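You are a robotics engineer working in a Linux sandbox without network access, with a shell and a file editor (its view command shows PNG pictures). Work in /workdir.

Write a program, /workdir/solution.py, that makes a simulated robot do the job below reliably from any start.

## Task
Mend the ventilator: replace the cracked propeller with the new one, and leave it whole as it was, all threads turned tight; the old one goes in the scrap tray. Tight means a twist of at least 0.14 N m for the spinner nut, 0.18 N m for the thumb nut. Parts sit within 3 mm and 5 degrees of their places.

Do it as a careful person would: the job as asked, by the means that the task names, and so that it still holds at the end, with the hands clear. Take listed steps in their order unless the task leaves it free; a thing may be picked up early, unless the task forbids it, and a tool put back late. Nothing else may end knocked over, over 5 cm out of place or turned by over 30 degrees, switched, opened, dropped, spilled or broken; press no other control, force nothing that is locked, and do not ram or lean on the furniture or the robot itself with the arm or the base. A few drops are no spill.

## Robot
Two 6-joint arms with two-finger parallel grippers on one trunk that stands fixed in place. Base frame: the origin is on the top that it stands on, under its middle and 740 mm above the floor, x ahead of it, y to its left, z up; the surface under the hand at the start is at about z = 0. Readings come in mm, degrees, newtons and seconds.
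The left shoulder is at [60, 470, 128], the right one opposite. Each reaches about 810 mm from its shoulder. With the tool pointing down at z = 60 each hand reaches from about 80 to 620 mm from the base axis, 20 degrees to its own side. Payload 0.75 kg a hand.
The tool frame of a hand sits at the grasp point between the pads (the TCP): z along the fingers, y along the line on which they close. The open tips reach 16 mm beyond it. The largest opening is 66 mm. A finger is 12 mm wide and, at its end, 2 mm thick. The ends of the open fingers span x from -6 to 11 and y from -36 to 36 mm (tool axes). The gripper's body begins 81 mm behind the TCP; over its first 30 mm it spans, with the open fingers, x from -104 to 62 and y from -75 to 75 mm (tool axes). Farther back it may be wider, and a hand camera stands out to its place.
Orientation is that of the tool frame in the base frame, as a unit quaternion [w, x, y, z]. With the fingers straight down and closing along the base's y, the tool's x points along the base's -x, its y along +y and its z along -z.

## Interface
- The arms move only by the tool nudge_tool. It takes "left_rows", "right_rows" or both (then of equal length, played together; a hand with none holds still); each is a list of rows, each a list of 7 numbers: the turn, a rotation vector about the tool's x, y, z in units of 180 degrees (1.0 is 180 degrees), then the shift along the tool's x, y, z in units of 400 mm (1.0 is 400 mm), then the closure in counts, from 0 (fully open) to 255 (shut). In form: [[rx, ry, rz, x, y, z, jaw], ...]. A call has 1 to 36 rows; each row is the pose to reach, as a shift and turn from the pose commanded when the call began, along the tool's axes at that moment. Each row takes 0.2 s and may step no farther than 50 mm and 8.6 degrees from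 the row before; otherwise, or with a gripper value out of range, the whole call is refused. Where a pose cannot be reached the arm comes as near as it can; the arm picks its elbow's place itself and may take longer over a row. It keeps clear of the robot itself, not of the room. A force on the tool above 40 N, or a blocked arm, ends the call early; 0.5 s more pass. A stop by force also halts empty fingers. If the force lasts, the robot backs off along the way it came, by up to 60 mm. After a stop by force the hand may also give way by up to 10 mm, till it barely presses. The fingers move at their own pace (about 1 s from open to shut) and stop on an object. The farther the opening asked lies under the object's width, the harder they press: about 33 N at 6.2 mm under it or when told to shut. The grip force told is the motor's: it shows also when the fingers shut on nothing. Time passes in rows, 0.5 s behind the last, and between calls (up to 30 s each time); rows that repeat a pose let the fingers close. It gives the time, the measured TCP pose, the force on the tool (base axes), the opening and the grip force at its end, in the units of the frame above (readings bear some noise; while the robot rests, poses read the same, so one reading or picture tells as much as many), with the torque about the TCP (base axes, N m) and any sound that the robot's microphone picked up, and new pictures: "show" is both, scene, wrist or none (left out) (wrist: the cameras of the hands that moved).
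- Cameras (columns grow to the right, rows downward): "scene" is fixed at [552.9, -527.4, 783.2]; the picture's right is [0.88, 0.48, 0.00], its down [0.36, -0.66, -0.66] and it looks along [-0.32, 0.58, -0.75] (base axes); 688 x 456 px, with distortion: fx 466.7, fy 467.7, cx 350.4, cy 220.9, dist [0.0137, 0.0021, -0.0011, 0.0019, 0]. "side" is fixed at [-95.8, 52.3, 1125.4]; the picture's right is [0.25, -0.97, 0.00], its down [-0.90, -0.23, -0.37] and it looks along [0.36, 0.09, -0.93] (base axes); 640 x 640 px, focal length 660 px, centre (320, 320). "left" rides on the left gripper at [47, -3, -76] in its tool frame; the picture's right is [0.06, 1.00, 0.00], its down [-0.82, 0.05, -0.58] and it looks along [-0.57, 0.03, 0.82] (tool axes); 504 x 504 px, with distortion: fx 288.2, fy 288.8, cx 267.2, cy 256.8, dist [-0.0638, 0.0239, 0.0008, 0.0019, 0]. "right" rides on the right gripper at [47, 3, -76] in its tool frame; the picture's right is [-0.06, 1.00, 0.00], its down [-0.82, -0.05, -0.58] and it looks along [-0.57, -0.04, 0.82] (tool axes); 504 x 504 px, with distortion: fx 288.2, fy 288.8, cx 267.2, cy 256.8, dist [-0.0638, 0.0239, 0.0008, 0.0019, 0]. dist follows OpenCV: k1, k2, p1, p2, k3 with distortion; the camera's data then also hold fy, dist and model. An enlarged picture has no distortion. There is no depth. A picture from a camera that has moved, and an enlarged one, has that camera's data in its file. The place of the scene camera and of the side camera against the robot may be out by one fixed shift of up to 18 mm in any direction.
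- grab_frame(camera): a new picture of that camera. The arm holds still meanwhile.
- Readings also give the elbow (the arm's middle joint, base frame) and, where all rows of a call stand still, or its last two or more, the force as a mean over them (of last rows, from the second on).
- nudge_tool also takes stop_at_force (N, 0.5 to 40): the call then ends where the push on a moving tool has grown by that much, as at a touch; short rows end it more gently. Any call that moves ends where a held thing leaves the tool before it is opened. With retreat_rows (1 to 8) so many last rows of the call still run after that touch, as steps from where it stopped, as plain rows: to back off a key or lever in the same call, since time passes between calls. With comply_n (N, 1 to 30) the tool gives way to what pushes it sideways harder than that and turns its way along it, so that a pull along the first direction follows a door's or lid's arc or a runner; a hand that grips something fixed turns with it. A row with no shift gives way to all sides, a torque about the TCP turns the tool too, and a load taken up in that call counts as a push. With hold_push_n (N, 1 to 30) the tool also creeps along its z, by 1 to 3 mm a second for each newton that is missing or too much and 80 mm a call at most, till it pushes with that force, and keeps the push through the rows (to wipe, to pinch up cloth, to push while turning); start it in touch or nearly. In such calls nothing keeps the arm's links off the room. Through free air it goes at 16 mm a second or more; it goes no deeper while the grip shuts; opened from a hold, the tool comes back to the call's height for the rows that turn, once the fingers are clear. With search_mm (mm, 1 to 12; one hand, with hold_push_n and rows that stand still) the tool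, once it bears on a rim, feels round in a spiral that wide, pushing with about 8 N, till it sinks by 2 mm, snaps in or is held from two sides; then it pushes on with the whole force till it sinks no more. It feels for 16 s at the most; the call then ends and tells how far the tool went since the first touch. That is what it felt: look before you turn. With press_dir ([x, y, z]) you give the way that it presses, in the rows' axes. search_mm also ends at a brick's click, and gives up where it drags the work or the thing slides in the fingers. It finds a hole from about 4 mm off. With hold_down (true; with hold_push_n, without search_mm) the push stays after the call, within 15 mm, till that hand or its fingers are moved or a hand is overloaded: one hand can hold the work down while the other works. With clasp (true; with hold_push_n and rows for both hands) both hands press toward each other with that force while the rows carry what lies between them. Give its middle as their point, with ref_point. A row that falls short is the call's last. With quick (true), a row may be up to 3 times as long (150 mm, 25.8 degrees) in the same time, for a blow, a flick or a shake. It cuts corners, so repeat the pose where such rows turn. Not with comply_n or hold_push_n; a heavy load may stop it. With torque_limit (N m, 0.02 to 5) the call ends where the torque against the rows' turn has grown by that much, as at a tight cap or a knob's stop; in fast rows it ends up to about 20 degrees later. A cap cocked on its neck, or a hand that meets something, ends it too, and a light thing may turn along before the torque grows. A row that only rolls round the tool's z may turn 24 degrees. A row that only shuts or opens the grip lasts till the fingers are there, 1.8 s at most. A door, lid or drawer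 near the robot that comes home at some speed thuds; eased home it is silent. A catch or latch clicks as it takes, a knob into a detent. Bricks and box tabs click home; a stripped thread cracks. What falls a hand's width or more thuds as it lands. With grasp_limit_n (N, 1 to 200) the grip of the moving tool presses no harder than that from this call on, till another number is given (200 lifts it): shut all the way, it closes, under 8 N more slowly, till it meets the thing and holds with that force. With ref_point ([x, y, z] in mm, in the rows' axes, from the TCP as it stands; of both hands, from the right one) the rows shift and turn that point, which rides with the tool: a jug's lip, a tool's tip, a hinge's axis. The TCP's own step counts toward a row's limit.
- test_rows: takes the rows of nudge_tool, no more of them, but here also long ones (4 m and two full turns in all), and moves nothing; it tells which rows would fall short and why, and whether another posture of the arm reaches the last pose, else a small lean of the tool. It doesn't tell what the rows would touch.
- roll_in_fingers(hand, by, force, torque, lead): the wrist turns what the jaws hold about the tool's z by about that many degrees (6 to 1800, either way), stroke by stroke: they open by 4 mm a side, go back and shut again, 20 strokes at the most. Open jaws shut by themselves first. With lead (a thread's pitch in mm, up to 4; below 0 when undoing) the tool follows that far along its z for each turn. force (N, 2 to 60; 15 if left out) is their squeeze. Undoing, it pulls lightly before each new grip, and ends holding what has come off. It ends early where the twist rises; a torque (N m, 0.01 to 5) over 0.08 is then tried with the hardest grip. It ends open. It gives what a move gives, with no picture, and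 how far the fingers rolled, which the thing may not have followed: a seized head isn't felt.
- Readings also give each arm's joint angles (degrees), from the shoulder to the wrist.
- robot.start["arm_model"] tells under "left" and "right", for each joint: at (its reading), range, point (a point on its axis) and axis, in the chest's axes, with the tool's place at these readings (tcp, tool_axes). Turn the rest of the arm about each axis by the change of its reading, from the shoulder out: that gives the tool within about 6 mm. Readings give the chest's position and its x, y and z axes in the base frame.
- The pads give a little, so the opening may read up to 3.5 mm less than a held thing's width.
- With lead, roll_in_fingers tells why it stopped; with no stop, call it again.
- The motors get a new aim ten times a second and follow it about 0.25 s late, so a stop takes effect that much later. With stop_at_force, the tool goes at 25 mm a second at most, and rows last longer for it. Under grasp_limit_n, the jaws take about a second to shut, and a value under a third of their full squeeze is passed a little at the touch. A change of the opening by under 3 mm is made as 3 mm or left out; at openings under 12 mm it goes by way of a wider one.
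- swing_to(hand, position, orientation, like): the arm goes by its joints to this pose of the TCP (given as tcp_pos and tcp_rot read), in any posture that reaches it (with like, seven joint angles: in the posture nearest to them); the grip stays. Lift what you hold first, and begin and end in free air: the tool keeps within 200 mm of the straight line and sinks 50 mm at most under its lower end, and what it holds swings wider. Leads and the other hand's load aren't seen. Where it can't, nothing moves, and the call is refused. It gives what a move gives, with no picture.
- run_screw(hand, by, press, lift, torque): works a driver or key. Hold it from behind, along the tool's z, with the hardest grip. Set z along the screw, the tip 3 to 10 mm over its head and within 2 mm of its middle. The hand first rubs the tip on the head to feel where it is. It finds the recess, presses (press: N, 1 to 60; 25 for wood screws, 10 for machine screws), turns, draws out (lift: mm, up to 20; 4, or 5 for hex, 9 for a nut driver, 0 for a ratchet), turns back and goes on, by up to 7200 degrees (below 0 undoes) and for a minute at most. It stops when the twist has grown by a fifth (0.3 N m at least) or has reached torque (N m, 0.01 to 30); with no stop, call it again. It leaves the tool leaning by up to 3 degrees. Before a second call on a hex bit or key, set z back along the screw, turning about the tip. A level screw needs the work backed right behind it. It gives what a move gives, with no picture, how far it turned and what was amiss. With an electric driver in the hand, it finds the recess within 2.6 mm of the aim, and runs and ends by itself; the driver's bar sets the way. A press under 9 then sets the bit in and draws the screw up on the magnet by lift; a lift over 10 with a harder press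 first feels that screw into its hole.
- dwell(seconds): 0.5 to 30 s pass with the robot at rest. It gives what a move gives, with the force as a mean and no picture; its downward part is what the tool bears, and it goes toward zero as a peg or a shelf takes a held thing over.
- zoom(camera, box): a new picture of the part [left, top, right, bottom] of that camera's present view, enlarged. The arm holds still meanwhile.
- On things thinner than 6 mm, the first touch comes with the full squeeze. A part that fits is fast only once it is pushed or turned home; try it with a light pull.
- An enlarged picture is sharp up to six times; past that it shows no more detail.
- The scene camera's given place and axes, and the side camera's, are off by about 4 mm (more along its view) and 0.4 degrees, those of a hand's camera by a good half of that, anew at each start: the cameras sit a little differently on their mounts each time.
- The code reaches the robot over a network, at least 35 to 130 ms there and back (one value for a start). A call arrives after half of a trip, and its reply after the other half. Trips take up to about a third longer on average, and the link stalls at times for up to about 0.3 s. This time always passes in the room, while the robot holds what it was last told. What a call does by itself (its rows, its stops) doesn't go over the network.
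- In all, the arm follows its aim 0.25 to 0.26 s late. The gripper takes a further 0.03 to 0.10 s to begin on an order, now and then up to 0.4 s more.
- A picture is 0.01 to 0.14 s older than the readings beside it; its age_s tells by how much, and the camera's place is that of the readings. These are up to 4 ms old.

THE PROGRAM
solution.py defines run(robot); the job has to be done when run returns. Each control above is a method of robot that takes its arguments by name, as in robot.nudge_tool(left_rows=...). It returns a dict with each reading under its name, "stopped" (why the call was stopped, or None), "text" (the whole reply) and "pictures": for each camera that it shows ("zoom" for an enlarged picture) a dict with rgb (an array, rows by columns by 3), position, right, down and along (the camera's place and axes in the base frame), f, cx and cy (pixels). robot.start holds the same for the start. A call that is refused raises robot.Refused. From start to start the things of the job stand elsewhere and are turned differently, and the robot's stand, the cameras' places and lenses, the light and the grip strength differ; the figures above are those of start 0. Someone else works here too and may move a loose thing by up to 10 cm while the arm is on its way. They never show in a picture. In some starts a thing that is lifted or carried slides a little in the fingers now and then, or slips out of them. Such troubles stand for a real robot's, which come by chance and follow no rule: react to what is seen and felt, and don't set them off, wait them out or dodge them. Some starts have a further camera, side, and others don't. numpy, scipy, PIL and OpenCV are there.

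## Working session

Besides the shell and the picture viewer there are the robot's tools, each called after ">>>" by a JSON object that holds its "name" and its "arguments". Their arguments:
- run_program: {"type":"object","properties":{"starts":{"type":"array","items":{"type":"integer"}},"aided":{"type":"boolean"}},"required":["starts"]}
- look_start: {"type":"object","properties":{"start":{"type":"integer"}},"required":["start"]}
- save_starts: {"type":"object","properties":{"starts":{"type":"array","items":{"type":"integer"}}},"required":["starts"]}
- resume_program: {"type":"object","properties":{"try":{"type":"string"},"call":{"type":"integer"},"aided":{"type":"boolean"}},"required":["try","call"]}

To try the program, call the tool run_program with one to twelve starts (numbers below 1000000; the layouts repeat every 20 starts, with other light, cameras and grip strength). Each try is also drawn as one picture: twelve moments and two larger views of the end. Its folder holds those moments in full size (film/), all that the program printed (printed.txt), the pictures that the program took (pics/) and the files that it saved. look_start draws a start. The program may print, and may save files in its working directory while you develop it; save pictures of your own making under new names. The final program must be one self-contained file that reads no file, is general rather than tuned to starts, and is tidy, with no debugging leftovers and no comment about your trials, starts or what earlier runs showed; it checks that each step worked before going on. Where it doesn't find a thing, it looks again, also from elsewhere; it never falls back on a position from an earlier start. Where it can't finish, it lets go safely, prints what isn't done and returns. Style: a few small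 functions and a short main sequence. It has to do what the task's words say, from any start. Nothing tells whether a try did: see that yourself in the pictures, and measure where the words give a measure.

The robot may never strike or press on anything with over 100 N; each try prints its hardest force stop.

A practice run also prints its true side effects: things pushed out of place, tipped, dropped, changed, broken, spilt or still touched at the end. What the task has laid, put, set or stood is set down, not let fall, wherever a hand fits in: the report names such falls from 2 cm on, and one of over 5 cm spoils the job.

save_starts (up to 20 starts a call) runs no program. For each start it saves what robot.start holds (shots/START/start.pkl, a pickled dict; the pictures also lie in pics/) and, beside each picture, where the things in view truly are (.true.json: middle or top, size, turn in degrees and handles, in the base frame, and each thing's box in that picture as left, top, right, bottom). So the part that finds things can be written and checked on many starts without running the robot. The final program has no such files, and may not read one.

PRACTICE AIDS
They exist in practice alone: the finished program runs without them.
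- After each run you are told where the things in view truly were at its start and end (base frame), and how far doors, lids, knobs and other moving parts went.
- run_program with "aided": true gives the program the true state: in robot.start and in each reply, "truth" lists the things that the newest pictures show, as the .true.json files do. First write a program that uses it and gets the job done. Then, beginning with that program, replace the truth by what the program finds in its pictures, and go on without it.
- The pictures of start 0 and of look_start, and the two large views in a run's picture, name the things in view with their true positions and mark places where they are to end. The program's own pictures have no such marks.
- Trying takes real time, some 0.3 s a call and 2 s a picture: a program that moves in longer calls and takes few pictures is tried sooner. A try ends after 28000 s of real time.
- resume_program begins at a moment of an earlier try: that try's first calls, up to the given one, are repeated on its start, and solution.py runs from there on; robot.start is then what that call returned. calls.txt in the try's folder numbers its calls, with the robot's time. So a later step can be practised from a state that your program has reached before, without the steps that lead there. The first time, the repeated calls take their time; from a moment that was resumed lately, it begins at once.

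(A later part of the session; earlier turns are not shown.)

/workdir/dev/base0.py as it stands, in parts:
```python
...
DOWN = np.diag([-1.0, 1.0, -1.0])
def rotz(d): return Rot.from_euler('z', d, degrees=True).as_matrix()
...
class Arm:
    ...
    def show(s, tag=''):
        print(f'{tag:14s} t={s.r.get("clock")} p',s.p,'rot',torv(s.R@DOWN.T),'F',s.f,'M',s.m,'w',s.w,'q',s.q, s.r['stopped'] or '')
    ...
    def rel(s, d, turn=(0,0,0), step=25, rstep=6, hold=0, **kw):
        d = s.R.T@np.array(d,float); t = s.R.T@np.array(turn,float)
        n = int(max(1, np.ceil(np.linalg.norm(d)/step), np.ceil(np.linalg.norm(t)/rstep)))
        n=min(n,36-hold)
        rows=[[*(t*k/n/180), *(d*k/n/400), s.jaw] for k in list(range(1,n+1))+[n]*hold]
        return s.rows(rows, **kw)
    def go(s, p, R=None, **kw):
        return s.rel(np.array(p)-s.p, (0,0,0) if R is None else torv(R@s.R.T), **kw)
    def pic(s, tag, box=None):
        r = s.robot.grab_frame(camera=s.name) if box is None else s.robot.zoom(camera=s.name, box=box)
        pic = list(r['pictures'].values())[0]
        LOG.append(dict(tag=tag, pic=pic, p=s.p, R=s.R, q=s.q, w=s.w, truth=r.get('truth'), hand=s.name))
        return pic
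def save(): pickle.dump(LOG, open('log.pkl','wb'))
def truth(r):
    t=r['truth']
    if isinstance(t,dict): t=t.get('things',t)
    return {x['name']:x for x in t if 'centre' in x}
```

```bash
cd /workdir; python3 -c "
import pickle, cv2, numpy as np
L=pickle.load(open('runs/003_start0/log.pkl','rb'))
print([(i,l['tag']) for i,l in enumerate(L)])
ims=[L[i]['pic']['rgb'][:,:,::-1] for i in (2,3,41,45,48,49)]
cv2.imwrite('/tmp/a.png',np.vstack([np.hstack(ims[:3]),np.hstack(ims[3:])]))
"; head -1 runs/003_start0/printed.txt
```

```text
[(0, 'start'), (1, 'a'), (2, 'a2'), (3, 'low'), (4, 'step01'), (5, 'step01'), (6, 'step01'), (7, 'step01'), (8, 'step0-1'), (9, 'step0-1'), (10, 'step0-1'), (11, 'step0-1'), (12, 'step0-1'), (13, 'step0-1'), (14, 'step01'), (15, 'step01'), (16, 'step11'), (17, 'step11'), (18, 'step11'), (19, 'step11'), (20, 'step1-1'), (21, 'step1-1'), (22, 'step1-1'), (23, 'step1-1'), (24, 'step1-1'), (25, 'step1-1'), (26, 'step11'), (27, 'step11'), (28, 'step21'), (29, 'step21'), (30, 'step21'), (31, 'step21'), (32, 'step2-1'), (33, 'step2-1'), (34, 'step2-1'), (35, 'step2-1'), (36, 'step2-1'), (37, 'step2-1'), (38, 'step21'), (39, 'step21'), (40, 'yaw45'), (41, 'yaw90'), (42, 'yaw45'), (43, 'yaw0'), (44, 'yaw-45'), (45, 'yaw-90'), (46, 'yaw-45'), (47, 'yaw0'), (48, 'mid'), (49, 'mid-90')]
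[{'name': 'propeller', 'centre': [184.0, -102.0, 16.0], 'size': [145.0, 144.0, 32.0], 'yaw': 41.0, 'tilt': 0, 'foot_top_z': [0.0, 32.0]}, {'name': 'louvre panel', 'centre': [307.0, 100.0, 105.0], 'size': [204.0, 229.0, 40.0], 'yaw': -90.0, 'tilt': 0, 'foot_top_z': [85.0, 125.0]}, {'name': 'spinner nut', 'centre': [320.0, 100.0, 83.0], 'size': [32.0, 32.0, 25.0], 'yaw': -90.0, 'tilt': 0, 'foot_top_z': [70.0, 95.0]}, {'name': 'thumb nut', 'centre': [213.0, 100.0, 100.0], 'size': [27.0, 26.0, 20.0], 'yaw': -90.0, 'tilt': 0, 'foot_top_z': [90.0, 110.0]}, {'name': 'cracked propeller', 'centre': [321.0, 100.0, 54.0], 'size': [145.0, 144.0, 32.0], 'yaw': -90.0, 'tilt': 0, 'foot_top_z': [38.0, 70.0]}, {'name': 'scrap tray', 'top': [420.0, -150.0, 4.0], 'size': [170.0, 170.0], 'yaw': -90.0}, {'name': 'scrap tray', 'centre': [420.0, -150.0, 15.0], 'size': [180.0, 180.0, 30.0], 'yaw': -90.0, 'tilt': 0, 'foot_top_z': [0.0, 30.0]}]
```

View /tmp/a.png

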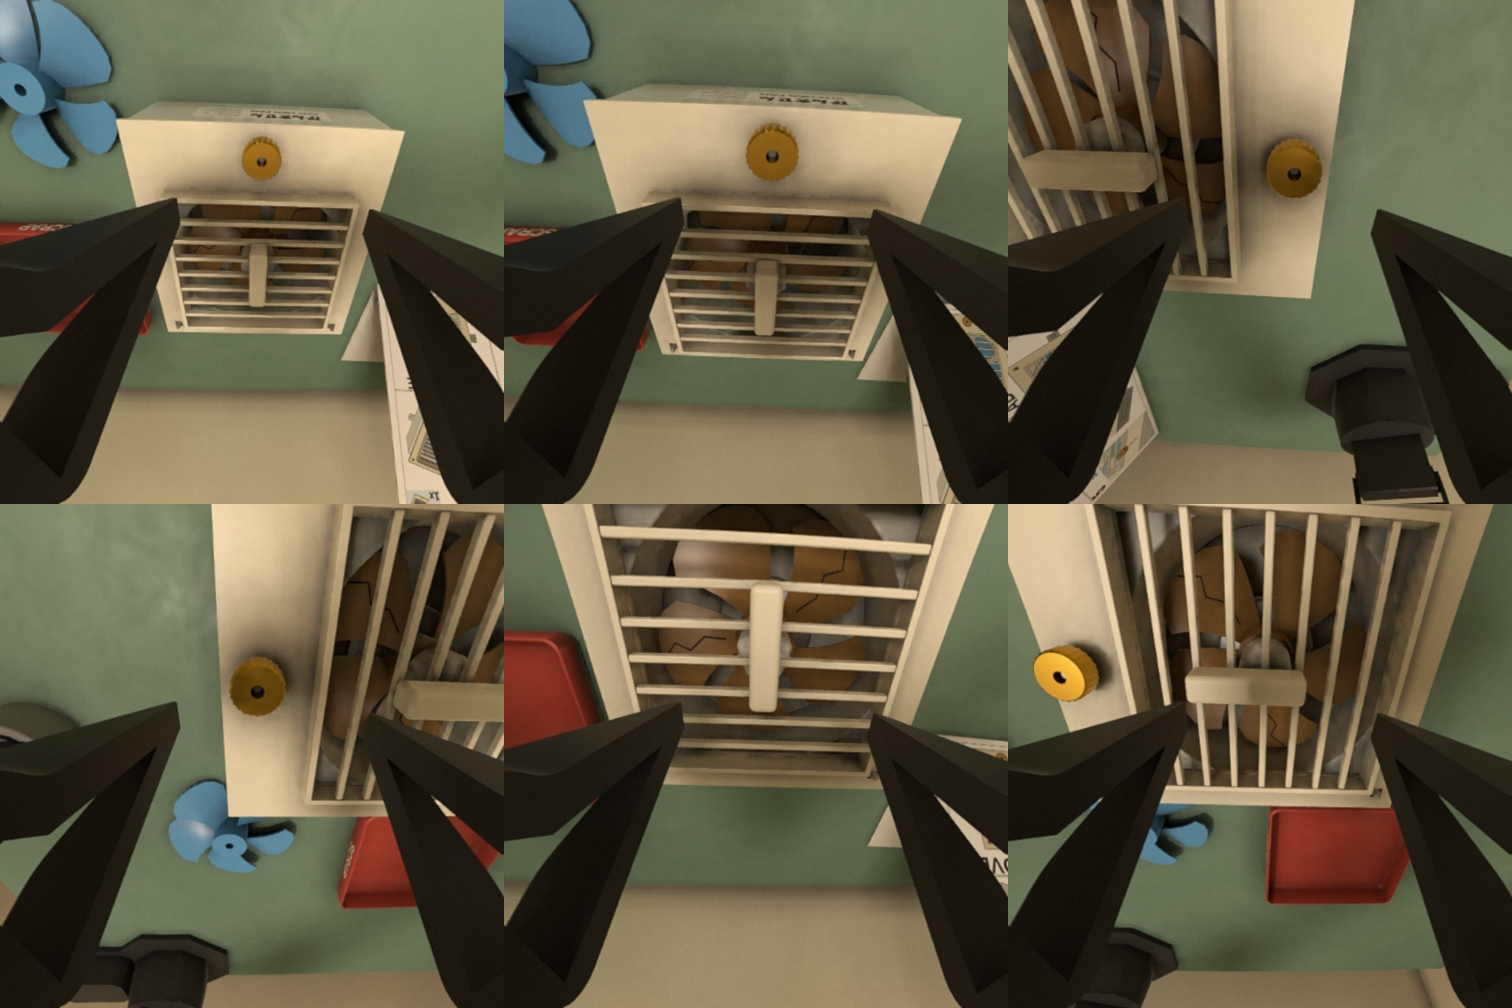

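```bash
cd /workdir; cat > dev/vis0.py <<'EOF'
import numpy as np, cv2, pickle, json
from scipy.spatial.transform import Rotation as Rot
from scipy.optimize import least_squares
from scipy import ndimage as ndi
np.set_printoptions(precision=2, suppress=True, linewidth=200)
def rv(v): return Rot.from_rotvec(v, degrees=True).as_matrix()
def torv(R): return Rot.from_matrix(R).as_rotvec(degrees=True)
class Cam:
    def __init__(s,pic):
        s.rgb=np.asarray(pic['rgb']); s.p=np.array(pic['position'],float)
        M=np.array([pic['right'],pic['down'],pic['along']],float).T
        u,_,v=np.linalg.svd(M); s.R=u@v
        s.f=np.array([pic['f'],pic.get('fy',pic['f'])]); s.c=np.array([pic['cx'],pic['cy']])
        s.d=np.array(pic.get('dist',np.zeros(5)),float)
        s.p0,s.R0=s.p.copy(),s.R.copy()
    def proj(s,P,p=None,R=None):
        p=s.p if p is None else p; R=s.R if R is None else R
        Q=(np.asarray(P,float)-p)@R
        x,y=Q[...,0]/Q[...,2],Q[...,1]/Q[...,2]
        k1,k2,p1,p2,k3=s.d; r2=x*x+y*y; g=1+r2*(k1+r2*(k2+r2*k3))
        return np.stack([x*g+2*p1*x*y+p2*(r2+2*x*x), y*g+p1*(r2+2*y*y)+2*p2*x*y],-1)*s.f+s.c
    def ray(s,uv):
        K=np.array([[s.f[0],0,s.c[0]],[0,s.f[1],s.c[1]],[0,0,1]])
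        n=cv2.undistortPoints(np.asarray(uv,float).reshape(-1,1,2),K,s.d).reshape(-1,2)
        return np.c_[n,np.ones(len(n))]@s.R.T
    def at(s,uv,z):
        d=s.ray(uv); return s.p+d*((z-s.p[2])/d[:,2:3])
def pnp(c,P,uv):
    def f(x): return (c.proj(P,c.p+x[:3],rv(x[3:])@c.R)-uv).ravel()
    r=least_squares(f,np.zeros(6)); c.p=c.p+r.x[:3]; c.R=rv(r.x[3:])@c.R
    return r.fun
EOF
cat > /tmp/t.py <<'EOF'
import sys; sys.path.insert(0,'/workdir/dev')
from vis0 import *
L=pickle.load(open('/workdir/runs/003_start0/log.pkl','rb'))
V=np.array([320,100,0])
P=V+np.array([[-127,-102,90],[-127,102,90],[102,102,90],[102,-102,90]])
for i,uv in ((2,[(117,118),(404,131),(341,334),(166,331)]),(3,[(80,100),(457,118),(358,361),(157,354)])):
    c=Cam(L[i]['pic']); print(c.proj(P))
    print(pnp(c,P,np.array(uv,float))); print(c.p-c.p0, torv(c.R@c.R0.T))
    E=c.R@c.R0.T; print('tcp err', c.p+E@(L[i]['p']-c.p0)-L[i]['p'])
    print(L[i]['R'].T@(c.p0-L[i]['p']), L[i]['R'].T@c.R0)
cv2.imwrite('/tmp/a.png',cv2.resize(L[48]['pic']['rgb'][:300,:,::-1],None,fx=3,fy=3,interpolation=cv2.INTER_CUBIC))
EOF
python3 /tmp/t.py
```

```text
[[123.52 128.95]
 [405.8  145.79]
 [341.32 346.07]
 [168.01 338.63]]
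[-0.2  -0.44 -0.04  0.11 -0.72  0.18  1.09  0.35]
[ 3.03 -3.52  0.38] [ 1.67 -1.42 -0.37]
tcp err [ 4.9  -1.66  1.64]
[ 46.44  -1.99 -75.37] [[ 0.06 -0.82 -0.57]
 [ 1.    0.05  0.03]
 [-0.   -0.57  0.82]]
[[ 88.48 106.34]
 [457.1  134.39]
 [355.98 373.02]
 [155.   358.87]]
[-0.21 -0.44 -0.22  0.35  0.14  0.05  0.62  0.13]
[ 1.1  -2.13 -0.87] [ 1.61 -1.54 -1.1 ]
tcp err [ 3.12 -0.96  0.44]
[ 46.2   -2.33 -75.72] [[ 0.06 -0.82 -0.57]
 [ 1.    0.05  0.04]
 [-0.   -0.57  0.82]]
```

>>> {"name": "save_starts", "arguments": {"starts": [20,21,22,23,24,25,26,27,28,29,30,31,32,33,34,35,36,37,38,39]}}

```text
shots/20: start.pkl, pics/000_scene.true.json, pics/000_right.true.json, pics/000_left.true.json, pics/000_side.true.json
shots/21: start.pkl, pics/000_scene.true.json, pics/000_right.true.json, pics/000_left.true.json, pics/000_side.true.json
shots/22: start.pkl, pics/000_scene.true.json, pics/000_right.true.json, pics/000_left.true.json, pics/000_side.true.json
shots/23: start.pkl, pics/000_scene.true.json, pics/000_right.true.json, pics/000_left.true.json, pics/000_side.true.json
shots/24: start.pkl, pics/000_scene.true.json, pics/000_right.true.json, pics/000_left.true.json, pics/000_side.true.json
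shots/25: start.pkl, pics/000_scene.true.json, pics/000_right.true.json, pics/000_left.true.json, pics/000_side.true.json
shots/26: start.pkl, pics/000_scene.true.json, pics/000_right.true.json, pics/000_left.true.json, pics/000_side.true.json
shots/27: start.pkl, pics/000_scene.true.json, pics/000_right.true.json, pics/000_left.true.json, pics/000_side.true.json
shots/28: start.pkl, pics/000_scene.true.json, pics/000_right.true.json, pics/000_left.true.json, pics/000_side.true.json
shots/29: start.pkl, pics/000_scene.true.json, pics/000_right.true.json, pics/000_left.true.json, pics/000_side.true.json
shots/30: start.pkl, pics/000_scene.true.json, pics/000_right.true.json, pics/000_left.true.json, pics/000_side.true.json
shots/31: start.pkl, pics/000_scene.true.json, pics/000_right.true.json, pics/000_left.true.json, pics/000_side.true.json
shots/32: start.pkl, pics/000_scene.true.json, pics/000_right.true.json, pics/000_left.true.json, pics/000_side.true.json
shots/33: start.pkl, pics/000_scene.true.json, pics/000_right.true.json, pics/000_left.true.json, pics/000_side.true.json
shots/34: start.pkl, pics/000_scene.true.json, pics/000_right.true.json, pics/000_left.true.json, pics/000_side.true.json
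shots/35: start.pkl, pics/000_scene.true.json, pics/000_right.true.json, pics/000_left.true.json, pics/000_side.true.json
shots/36: start.pkl, pics/000_scene.true.json, pics/000_right.true.json, pics/000_left.true.json, pics/000_side.true.json
shots/37: start.pkl, pics/000_scene.true.json, pics/000_right.true.json, pics/000_left.true.json, pics/000_side.true.json
shots/38: start.pkl, pics/000_scene.true.json, pics/000_right.true.json, pics/000_left.true.json, pics/000_side.true.json
shots/39: start.pkl, pics/000_scene.true.json, pics/000_right.true.json, pics/000_left.true.json, pics/000_side.true.json
```

```bash
cd /workdir; cat > /tmp/t.py <<'EOF'
import sys,glob; sys.path.insert(0,'/workdir/dev')
from vis0 import *
ims=[]
for s in range(20,40):
    d=pickle.load(open(f'shots/{s}/start.pkl','rb'))
    th={}
    for f in glob.glob(f'shots/{s}/pics/*.true.json'):
        for t in json.load(open(f))['things']:
            if 'centre' in t: th[t['name']]=t
    P=d['pictures']
    print(s,len(P),th['spinner nut']['centre'],th['louvre panel']['yaw'],th['propeller']['centre'],P['scene']['position'],P['scene']['f'],P['scene']['rgb'].shape,P['side']['position'] if 'side' in P else None,P['left']['f'],P['left']['rgb'].shape,P['left']['cx'],P['left']['cy'])
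    ims.append(cv2.resize(P['left']['rgb'][:,:,::-1],(300,300),interpolation=cv2.INTER_AREA))
cv2.imwrite('/tmp/a.png',np.vstack([np.hstack(ims[i*5:i*5+5]) for i in range(4)]))
EOF
python3 /tmp/t.py
```

```text
20 4 [320.0, 100.0, 83.0] -90.0 [184.0, -102.0, 16.0] [-175.1 -392.8  887. ] 622.7 (456, 688, 3) [-515.8 -442.6  348.2] 288.2 (504, 504, 3) 267.2 256.8
21 4 [420.0, 100.0, 83.0] -90.0 [175.0, -71.0, 16.0] [ 695.6 -547.8  743.2] 483.4 (456, 688, 3) [-446.5 -456.6  509.1] 288.2 (504, 504, 3) 267.2 256.8
22 4 [370.0, 100.0, 83.0] -90.0 [174.0, -109.0, 16.0] [ 493.  -500.3  876.9] 445.3 (456, 688, 3) [-422.9 -508.6  461.5] 288.2 (504, 504, 3) 267.2 256.8
23 4 [370.0, 100.0, 83.0] -90.0 [181.0, -140.0, 16.0] [ -73.8 -483.   856.2] 603.2 (456, 688, 3) [ -46.   157.7 1103.8] 288.2 (504, 504, 3) 267.2 256.8
24 4 [220.0, 50.0, 83.0] -90.0 [121.0, -186.0, 16.0] [-944.3 -615.6 1312. ] 622.7 (456, 688, 3) [-486.3 -514.1  558.1] 288.2 (504, 504, 3) 267.2 256.8
25 4 [270.0, 50.0, 83.0] -90.0 [71.0, -181.0, 16.0] [ 403.  -372.9 1015.4] 455.6 (456, 688, 3) [-989.5 -560.9  399. ] 288.2 (504, 504, 3) 267.2 256.8
26 4 [270.0, 100.0, 83.0] -90.0 [125.0, -180.0, 16.0] [-172.6  586.6  971.9] 622.7 (456, 688, 3) [ 192.   395.2 1477.8] 288.2 (504, 504, 3) 267.2 256.8
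27 4 [370.0, 100.0, 83.0] -90.0 [161.0, -123.0, 16.0] [-360.1  650.5  820.9] 560.9 (456, 688, 3) [  55.6 -142.8 1118.8] 288.2 (504, 504, 3) 267.2 256.8
28 4 [420.0, 50.0, 83.0] -90.0 [207.0, -90.0, 16.0] [-156.1 -546.9 1253.7] 622.7 (456, 688, 3) [-382.3  581.7  575.2] 288.2 (504, 504, 3) 267.2 256.8
29 4 [220.0, 50.0, 83.0] -90.0 [86.0, -179.0, 16.0] [-92.7 583.5 930.1] 622.7 (456, 688, 3) [-502.5 -577.3  435.8] 288.2 (504, 504, 3) 267.2 256.8
30 4 [420.0, 50.0, 83.0] -90.0 [174.0, -65.0, 16.0] [-414.3 -560.8 1150.2] 622.7 (456, 688, 3) [-402.6 -583.1  408.4] 288.2 (504, 504, 3) 267.2 256.8
31 4 [370.0, 100.0, 83.0] -90.0 [168.0, -111.0, 16.0] [-302.7 -435.6 1276.9] 622.7 (456, 688, 3) [-472.3 -400.9  593. ] 288.2 (504, 504, 3) 267.2 256.8
32 4 [420.0, 100.0, 83.0] -90.0 [188.0, -45.0, 16.0] [  19.1 -253.  1418.7] 608.7 (456, 688, 3) [-385.6  665.5  555.6] 288.2 (504, 504, 3) 267.2 256.8
33 4 [320.0, 0.0, 83.0] -90.0 [156.0, -215.0, 16.0] [ 600.2 -475.7  908.5] 470.1 (456, 688, 3) [-359.2 -623.7  583.6] 288.2 (504, 504, 3) 267.2 256.8
34 4 [370.0, 100.0, 83.0] -90.0 [263.0, -132.0, 16.0] [-220.2  493.8  878.9] 603.7 (456, 688, 3) [  90.8   23.  1455.9] 288.2 (504, 504, 3) 267.2 256.8
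35 4 [270.0, 50.0, 83.0] -90.0 [143.0, -168.0, 16.0] [-301.  -403.7  865.1] 622.7 (456, 688, 3) [  18.4  113.4 1174.9] 288.2 (504, 504, 3) 267.2 256.8
36 4 [420.0, 50.0, 83.0] -90.0 [171.0, -41.0, 16.0] [-80.8 -10.2 638.4] 363.8 (456, 688, 3) [ 392.8   68.  1199.2] 288.2 (504, 504, 3) 267.2 256.8
37 4 [370.0, 100.0, 83.0] -90.0 [170.0, -67.0, 16.0] [-122.9 -537.4  779.2] 619.1 (456, 688, 3) [-514.6  637.9  412.7] 288.2 (504, 504, 3) 267.2 256.8
38 4 [320.0, 0.0, 83.0] -90.0 [174.0, -264.0, 16.0] [-568.   506.1 1148.3] 622.7 (456, 688, 3) [-599.2  509.5  417.9] 288.2 (504, 504, 3) 267.2 256.8
39 4 [270.0, 0.0, 83.0] -90.0 [73.0, -250.0, 16.0] [  -2.  -556.   942.2] 488.0 (456, 688, 3) [-104.8  302.  1113.1] 288.2 (504, 504, 3) 267.2 256.8
```

View /tmp/a.png

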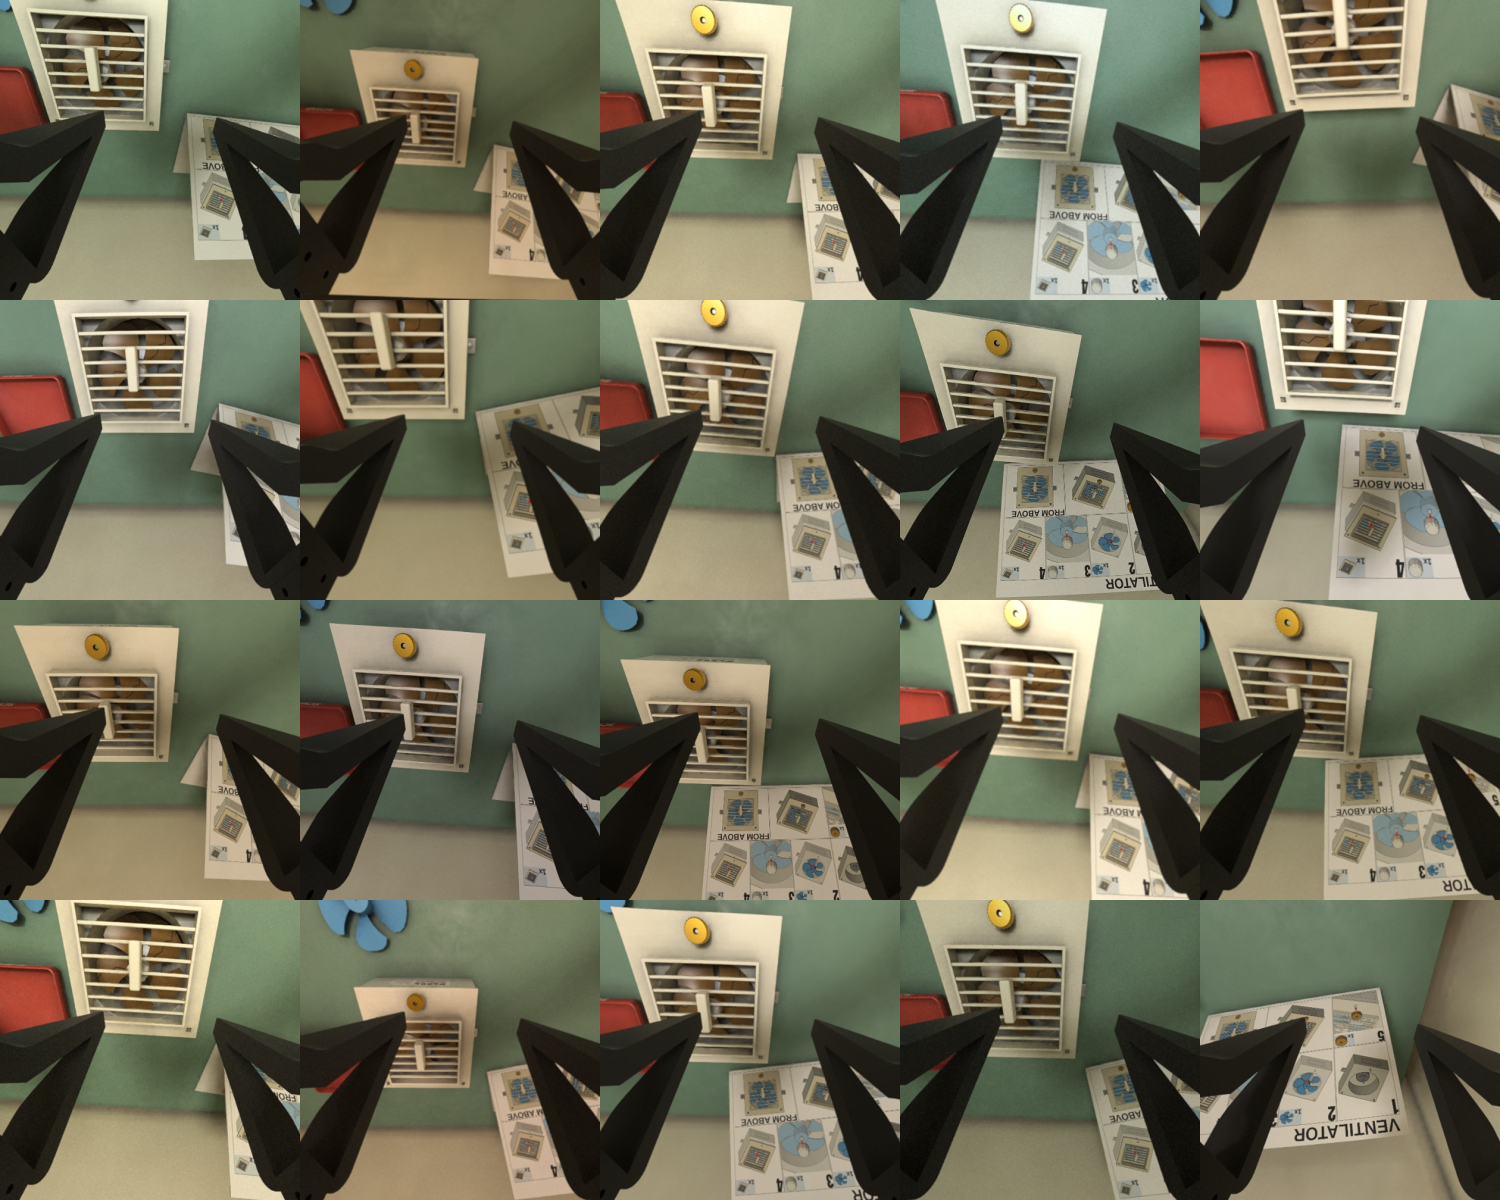

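```bash
cd /workdir; cat > /tmp/t.py <<'EOF'
import sys,glob; sys.path.insert(0,'/workdir/dev')
from vis0 import *
def ortho(c,z=0,step=2.5):
    X,Y=np.meshgrid(np.arange(850,-250,-step),np.arange(800,-700,-step),indexing='ij')
    uv=c.proj(np.stack([X,Y,X*0+z],-1)).astype(np.float32)
    im=cv2.remap(c.rgb[:,:,::-1],uv[...,0],uv[...,1],cv2.INTER_LINEAR).copy()
    px=lambda x,y:(int((800-y)/step),int((850-x)/step))
    for x in range(-200,900,100): cv2.line(im,px(x,800),px(x,-700),(255,255,255) if x==0 else (120,120,120),1)
    for y in range(-700,900,100): cv2.line(im,px(850,y),px(-250,y),(255,255,255) if y==0 else (120,120,120),1)
    for sy in (470,-470): cv2.circle(im,px(60,sy),int(565/step),(0,255,255),1)
    return im
ims=[]
for s,cam in ((26,'side'),(6,'scene'),(34,'side'),(9,'scene'),(36,'side'),(39,'side')):
    d=pickle.load(open(f'shots/{s}/start.pkl','rb'))
    ims.append(ortho(Cam(d['pictures'][cam])))
cv2.imwrite('/tmp/a.png',np.vstack([np.hstack(ims[i*2:i*2+2]) for i in range(3)]))
EOF
python3 /tmp/t.py
```

```text
(no output)
```

View /tmp/a.png

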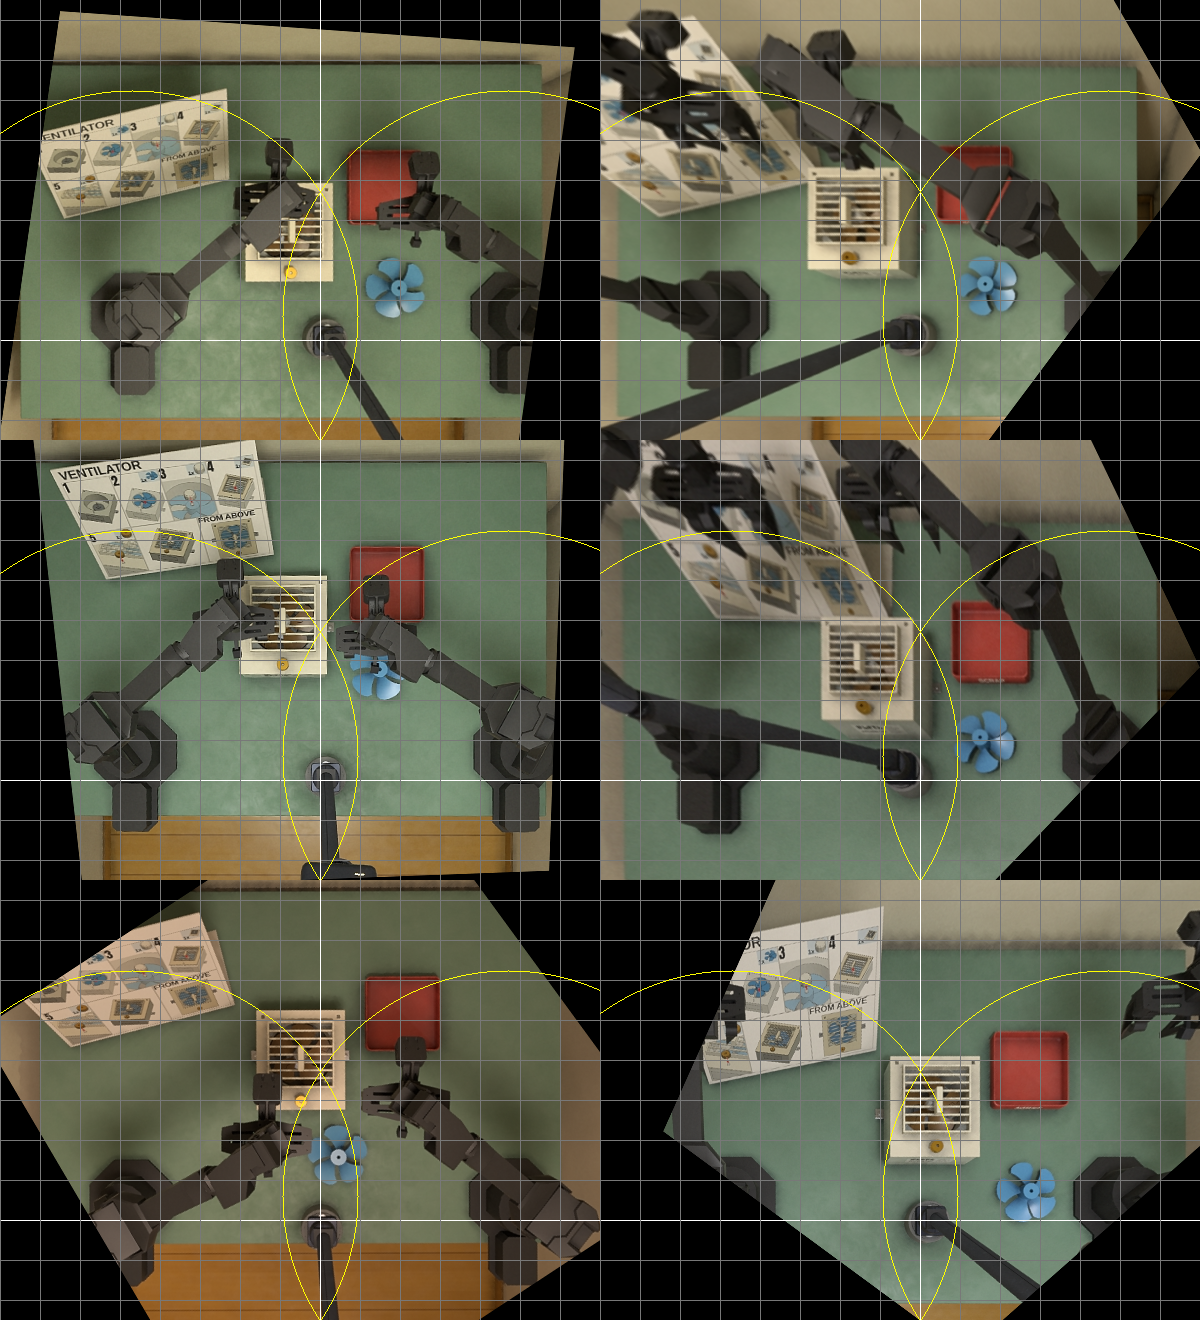

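```bash
cd /workdir; cat > dev/e2.py <<'EOF'
def run(robot):
    T=truth(robot.start)
    L=Arm(robot,'left'); 
    n=np.array(T['thumb nut']['centre'])
    def shots(tag):
        L.pic(tag); 
        L.pic(tag+'z',[110,30,420,340])
    L.go([n[0]+20,n[1],250],DOWN); shots('a')
    L.go([n[0]-40,n[1],180],DOWN); shots('b')
    L.go([n[0],n[1],150],DOWN); shots('c'); L.pic('cz2',[210,110,330,230]); L.pic('tips',[150,150,400,400])
    L.go([n[0]+70,n[1],220],DOWN); shots('d')
    L.go([n[0]+107,n[1]+60,220],rotz(-90)@DOWN); shots('e')
    L.go([n[0]+107,n[1]+140,170],rotz(-90)@DOWN); shots('f')
    L.go([n[0]+0,n[1]+100,190],rotz(-45)@DOWN); shots('g')
    for j in (128,200,255):
        L.jaw=j; L.rel([0,0,0],hold=4); L.show('jaw'); L.pic(f'jaw{j}'); L.pic(f'jaw{j}z',[190,130,350,290])
    save()
EOF
cat dev/base0.py dev/e2.py > solution.py
```

```text
(no output)
```

>>> {"name": "run_program", "arguments": {"starts": [6], "aided": true}}

```text
start 6: the program ran to its end; ended at 19 s after 32 calls; force stops 0; side effects: none; picture: runs/005_start6/film.png
truly, at the start (base frame, mm): propeller middle [125.0, -180.0, 16.0], turned -140.0 degrees; louvre panel middle [257.0, 100.0, 105.0], turned -90.0 degrees; spinner nut middle [270.0, 100.0, 83.0], turned -90.0 degrees; thumb nut middle [163.0, 100.0, 100.0], turned -90.0 degrees; cracked propeller middle [271.0, 100.0, 54.0], turned -90.0 degrees; scrap tray top [370.0, -150.0, 4.0], turned -90.0 degrees; scrap tray middle [370.0, -150.0, 15.0], turned -90.0 degrees; fan leaflet middle [439.0, 457.0, 133.0], turned -77.0 degrees
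truly, at the end (base frame, mm): propeller middle [125.0, -180.0, 16.0], turned -140.0 degrees; louvre panel middle [257.0, 100.0, 105.0], turned -90.0 degrees; spinner nut middle [270.0, 100.0, 83.0], turned -90.0 degrees; thumb nut middle [163.0, 100.0, 100.0], turned -90.0 degrees; cracked propeller middle [271.0, 100.0, 54.0], turned -90.0 degrees; scrap tray top [370.0, -150.0, 4.0], turned -90.0 degrees; scrap tray middle [370.0, -150.0, 15.0], turned -90.0 degrees; fan leaflet middle [439.0, 457.0, 133.0], turned -77.0 degrees
jaw            t=15.4 p [163.6 202.8 189.7] rot [  0.59  -0.59 -45.18] F [ 1.7 -1.8 -1. ] M [-0.01  0.01 -0.03] w 33.0 q [ 69.3 -13.    0.  111.5  -0.8  81.6  24.2] 
jaw            t=17.3 p [163.5 202.7 189.9] rot [  0.59  -0.59 -45.18] F [ 1.6 -2.7 -0.2] M [ 0.02  0.   -0.06] w 14.0 q [ 69.3 -13.1   0.  111.5  -0.8  81.6  24.2] 
jaw            t=19.2 p [163.1 202.5 190.3] rot [  0.35  -0.47 -45.18] F [ 0.8 -2.3 -2.3] M [-0.12 -0.09  0.  ] w 0.0 q [ 69.3 -13.1   0.  111.5  -0.6  81.7  24.2]
```

```bash
cd /workdir; cat > dev/sheet.py <<'EOF'
import pickle, cv2, numpy as np, sys
def sheet(ims,cols=3,size=500,out='/tmp/a.png'):
    o=[]
    for im in ims:
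        h,w=im.shape[:2]; k=size/max(h,w); im=cv2.resize(im,None,fx=k,fy=k,interpolation=cv2.INTER_AREA if k<1 else cv2.INTER_CUBIC)
        b=np.zeros((size,size,3),np.uint8); b[:im.shape[0],:im.shape[1]]=im[:size,:size]; o.append(b)
    while len(o)%cols: o.append(o[0]*0)
    cv2.imwrite(out,np.vstack([np.hstack(o[i:i+cols]) for i in range(0,len(o),cols)]))
if __name__=='__main__':
    L=pickle.load(open(sys.argv[1]+'/log.pkl','rb'))
    if len(sys.argv)==2: print([(i,l['tag']) for i,l in enumerate(L)]); sys.exit()
    ims=[]
    for t in sys.argv[4:]:
        l=L[int(t)] if t.lstrip('-').isdigit() else [x for x in L if x['tag']==t][0]
        im=l['pic']['rgb'][:,:,::-1].copy(); cv2.putText(im,t+' '+l['tag'],(5,15),0,0.5,(255,255,0),1); ims.append(im)
    sheet(ims,int(sys.argv[2]),int(sys.argv[3]))
EOF
python3 dev/sheet.py runs/005_start6 3 504 bz cz cz2 dz ez fz gz jaw128 jaw255
```

```text
(no output)
```

View /tmp/a.png

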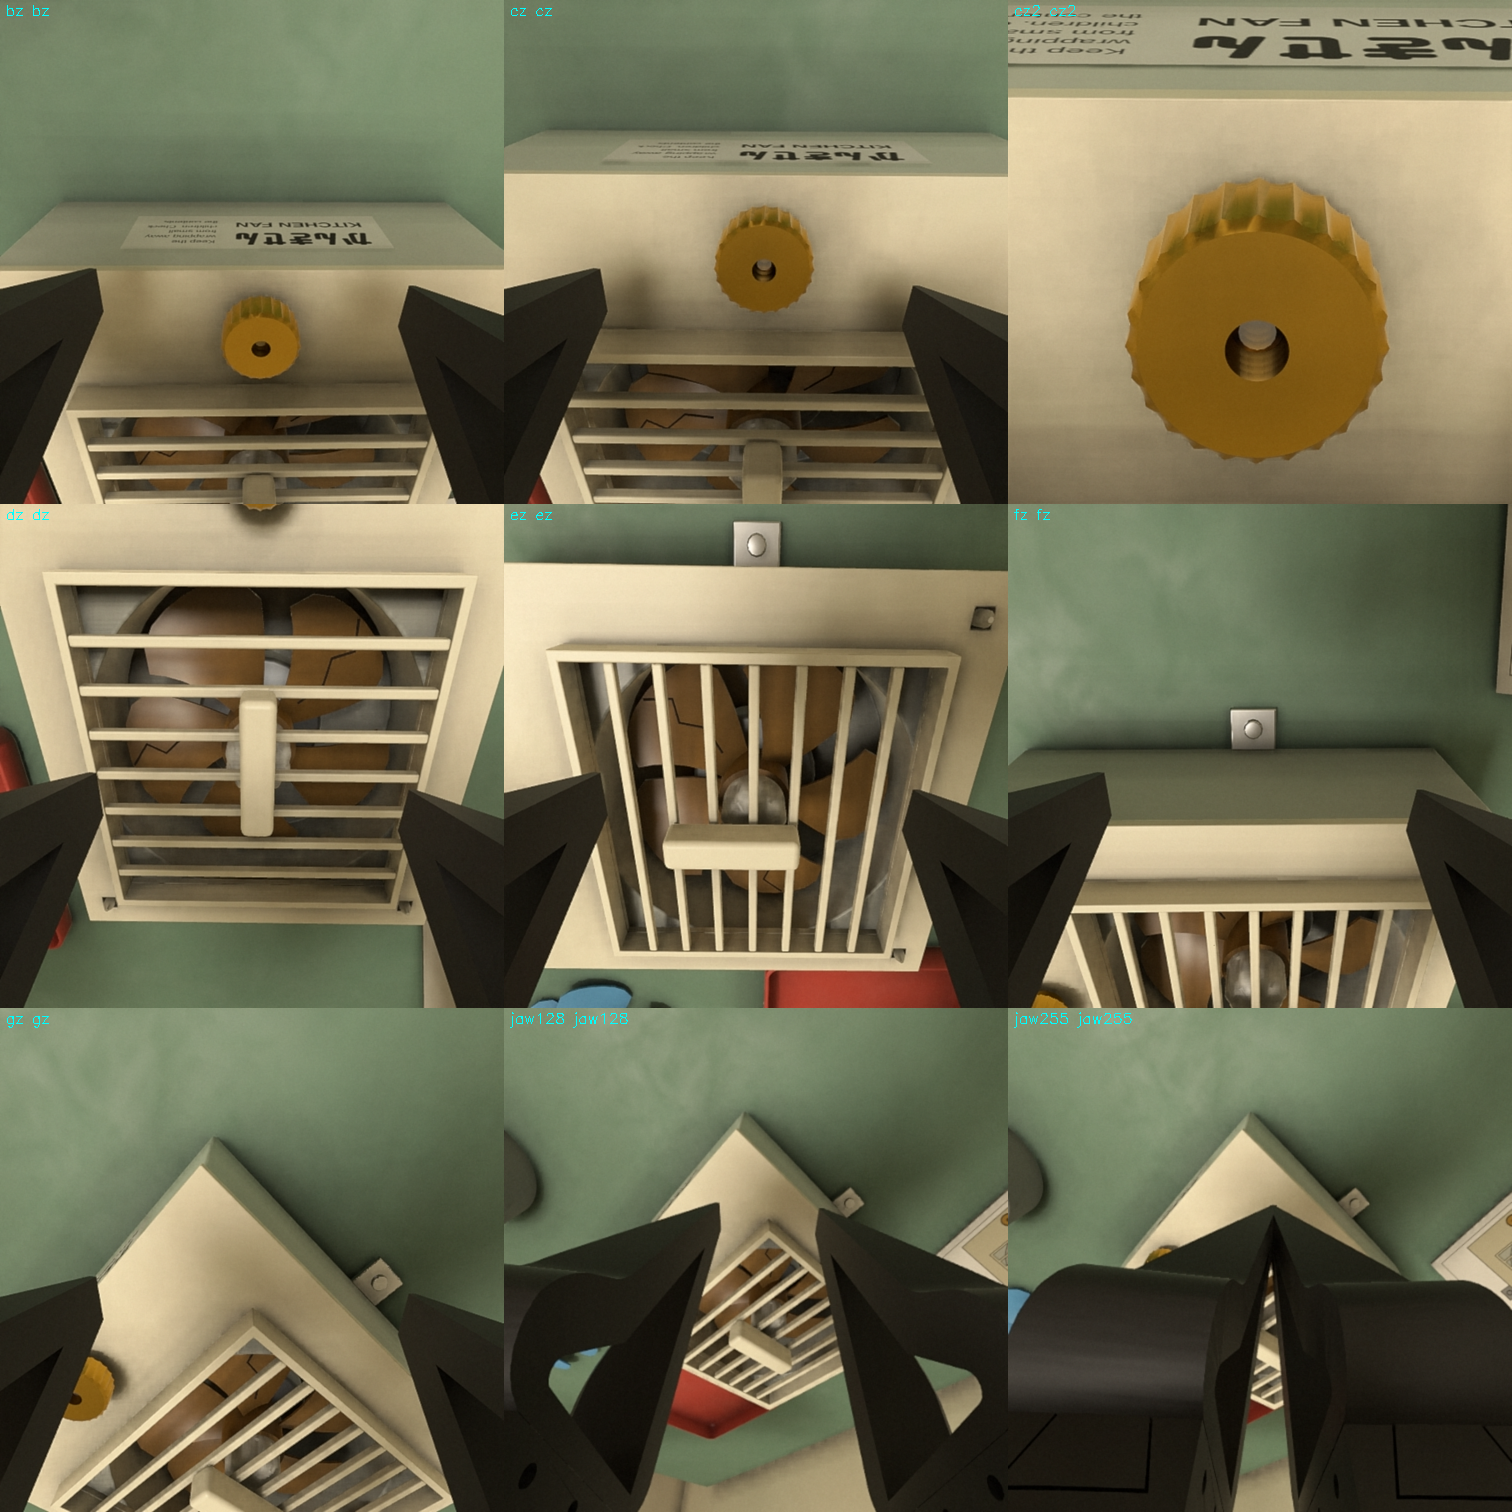

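```bash
cd /workdir; cat > dev/trk0.py <<'EOF'
from vis0 import *
def line(a,b,inward,step=5):
    a,b=np.array(a,float),np.array(b,float); n=max(2,int(np.linalg.norm(b-a)/step))
    t=(np.arange(n)+.5)/n
    return np.c_[a+t[:,None]*(b-a),np.tile((b-a)/np.linalg.norm(b-a),(n,1)),np.tile(inward,(n,1))]
def lineN(a,b,inward,n):
    a,b=np.array(a,float),np.array(b,float)
    t=(np.arange(n)+.5)/n
    return np.c_[a+t[:,None]*(b-a),np.tile((b-a)/np.linalg.norm(b-a),(n,1)),np.tile(inward,(n,1))]
def rect(x0,x1,y0,y1,z,s,n):
    return np.vstack([lineN((x0,y0,z),(x0,y1,z),(s,0,0),n),lineN((x1,y0,z),(x1,y1,z),(-s,0,0),n),lineN((x0,y0,z),(x1,y0,z),(0,s,0),n),lineN((x0,y1,z),(x1,y1,z),(0,-s,0),n)])
def circle(x,y,z,r,s,n):
    a=np.arange(n)*2*np.pi/n; c,si,o=np.cos(a),np.sin(a),0*a
    return np.c_[x+r*c,y+r*si,z+o,-si,c,o,-s*c,-s*si,o]
def hidden(P,eye,boxes):
    out=np.zeros(len(P),bool); d=eye-P; d=np.where(np.abs(d)<1e-9,1e-9,d)
    for lo,hi in boxes:
        t0,t1=(np.array(lo)-P)/d,(np.array(hi)-P)/d
        a,b=np.minimum(t0,t1).max(1),np.maximum(t0,t1).min(1)
        out|=(b>np.maximum(a,0.005))&(a<1)
    return out
def prep(c):
    g=c.rgb.astype(np.float32)@np.float32([.5,.3,.2])
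    c.g=cv2.GaussianBlur(g,(0,0),0.7)
    dark=(cv2.GaussianBlur(c.rgb.max(2),(0,0),1.5)<52).astype(np.uint8)
    c.dark=cv2.dilate(cv2.morphologyEx(dark,cv2.MORPH_OPEN,np.ones((11,11),np.uint8)),np.ones((9,9),np.uint8))>0
def samp(im,uv): return ndi.map_coordinates(im,[uv[...,1],uv[...,0]],order=1,mode='nearest')
def edges(c,M,boxes,reach):
    P=M[:,:3]; uv=c.proj(P); t=c.proj(P+.5*M[:,3:6])-uv; t/=np.linalg.norm(t,axis=1,keepdims=True)
    n=np.c_[-t[:,1],t[:,0]]; n*=np.sign(((c.proj(P+.5*M[:,6:9])-uv)*n).sum(1))[:,None]
    h,w=c.g.shape
    ok=(uv[:,0]>4)&(uv[:,0]<w-5)&(uv[:,1]>4)&(uv[:,1]<h-5)&~hidden(P,c.p,boxes)&((P-c.p)@c.R[:,2]>20)
    iu=np.clip(np.nan_to_num(uv).round().astype(int),0,[w-1,h-1]); ok&=~c.dark[iu[:,1],iu[:,0]]
    s=np.arange(-reach-1,reach+1.01,.5)
    pr=np.mean([samp(c.g,uv[:,None]+n[:,None]*s[None,:,None]+k*t[:,None]) for k in (-2,-1,0,1,2)],0)
    g=pr[:,2:]-pr[:,:-2]; s=s[1:-1]
    pk=(g[:,1:-1]>=g[:,:-2])&(g[:,1:-1]>g[:,2:])
    sc=np.where(pk,np.minimum(g[:,1:-1],25)*np.exp(-.5*(s[1:-1]/(.7*reach))**2),0)
    j=sc.argmax(1)+1; i=np.arange(len(P)); a,b,d=g[i,j-1],g[i,j],g[i,j+1]
    off=s[j]+.25*(a-d)/np.minimum(a-2*b+d,-1e-6)
    ok&=(b>3)&(sc.max(1)>0)
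    return ok,uv+n*off[:,None],n,b
def coarse(c,M,boxes,span=50,rolls=range(-6,7,2)):
    g=cv2.GaussianBlur(c.g,(0,0),2.5); gx,gy=cv2.Sobel(g,cv2.CV_32F,1,0)/8,cv2.Sobel(g,cv2.CV_32F,0,1)/8
    gx[c.dark]=0; gy[c.dark]=0; m=np.hypot(gx,gy)+2; gx/=m; gy/=m
    M=M[~hidden(M[:,:3],c.p,boxes)][::2]; P=M[:,:3]; best=(-1,); h,w=g.shape
    ang=np.degrees(span/c.f[0]); A=np.arange(-ang,ang,np.degrees(3/c.f[0]))
    R0=c.R
    sh=np.stack(np.meshgrid(np.arange(-span,span+1,3),np.arange(-span,span+1,3)),-1).reshape(-1,2)
    for r in rolls:
        R=rv([0,0,r])@R0; uv=c.proj(P,R=R); t=c.proj(P+.5*M[:,3:6],R=R)-uv; t/=np.linalg.norm(t,axis=1,keepdims=True)
        n=np.c_[-t[:,1],t[:,0]]; n*=np.sign(((c.proj(P+.5*M[:,6:9],R=R)-uv)*n).sum(1))[:,None]
        q=np.clip((uv[None]+sh[:,None]).round().astype(int),0,[w-1,h-1]); ins=(q>0).all(-1)&(q<[w-1,h-1]).all(-1)
        sc=(np.maximum(gx[q[...,1],q[...,0]]*n[:,0]+gy[q[...,1],q[...,0]]*n[:,1],0)**2*ins).sum(1)
        if sc.max()>best[0]: best=(sc.max(),R,sh[sc.argmax()])
    _,R,d=best
    c.R=R@rv(np.degrees([d[1]/c.f[0],-d[0]/c.f[0],0]))
def refine(c,M,boxes,reaches=(10,8,5,3,2,2)):
    for reach in reaches:
        ok,uv,n,b=edges(c,M,boxes,reach); P=M[ok,:3]
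        p0,R0=c.p,c.R
        def f(x): return np.r_[((c.proj(P,p0+x[:3],rv(x[3:])@R0)-uv[ok])*n[ok]).sum(1),x*.02]
        r=least_squares(f,np.zeros(6),loss='cauchy',f_scale=reach/5)
        c.p,c.R=p0+r.x[:3],rv(r.x[3:])@R0
    return ok,uv,n,r.fun[:-6]
def draw(c,M,ok,uv,k=2):
    im=cv2.resize(c.rgb[:,:,::-1],None,fx=k,fy=k,interpolation=cv2.INTER_CUBIC)
    for p,o,u in zip(c.proj(M[:,:3]),ok,uv):
        if np.abs(p).max()>2000: continue
        cv2.circle(im,tuple(((p+.5)*k-.5).round().astype(int)),1,(0,0,255) if o else (255,0,0),-1)
    return im
EOF
cat > /tmp/t.py <<'EOF'
import sys; sys.path.insert(0,'/workdir/dev')
from trk0 import *
from sheet import sheet
def panel(g):
    zp,fo,fi,zf,sp,sw,zs,fo2,fi2=g
    M=[rect(-127,102,-102,102,zp,1,40),rect(-fo,fo,-fo2,fo2,zf,1,25),rect(-fi,fi,-fi2,fi2,zf,-1,25)]
    for k in range(-3,4):
        for s in (-1,1): M.append(lineN((k*sp+s*sw,-70,zs),(k*sp+s*sw,70,zs),(-s,0,0),8))
    return np.vstack(M)
g=np.array([89,79,75,105,18.75,2,105,79,75.])
boxes=[((-79,-79,89),(79,79,103)),((-29,-8,105),(29,8,126)),((-121,-14,89),(-93,14,111))]
L=pickle.load(open('/workdir/runs/005_start6/log.pkl','rb'))
V=np.array([270,100,0]); cams=[]; ims=[]
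M=panel(g)
for l in L:
    if l['tag'] not in 'a b c d e f g'.split(): continue
    c=Cam(l['pic']); c.p=c.p-V; c.p0=c.p.copy(); prep(c); coarse(c,M,boxes); 
    ok,uv,n,res=refine(c,M[:160],boxes)
    print(l['tag'],ok.sum(),np.median(np.abs(res)),c.p-c.p0,torv(c.R@c.R0.T))
    ims.append(draw(c,M,np.arange(len(M))<160,M[:,:2])[:760,100:900])
sheet(ims[:6],3,600)
EOF
python3 /tmp/t.py
```

```text
a 137 0.04094622879129254 [ 0.98  2.19 -5.91] [ 0.08 -1.4  -2.82]
b 88 0.0854291321468137 [ 0.8   2.55 -6.07] [ 0.02 -1.37 -3.1 ]
c 88 0.10643314068488094 [ 0.01  2.74 -6.36] [ 0.07 -1.46 -3.17]
d 87 0.04541246996501573 [ 0.38  2.59 -6.05] [ 0.11 -1.44 -2.92]
e 122 0.06570134808718336 [ 4.22 -0.49 -5.04] [-0.08 -1.05 -3.04]
f 61 0.06142356726935075 [ 5.17 -0.71 -4.9 ] [ 0.17 -1.05 -3.24]
g 98 0.09798703715785775 [ 3.68  1.99 -6.1 ] [-0.02 -1.38 -3.16]
```

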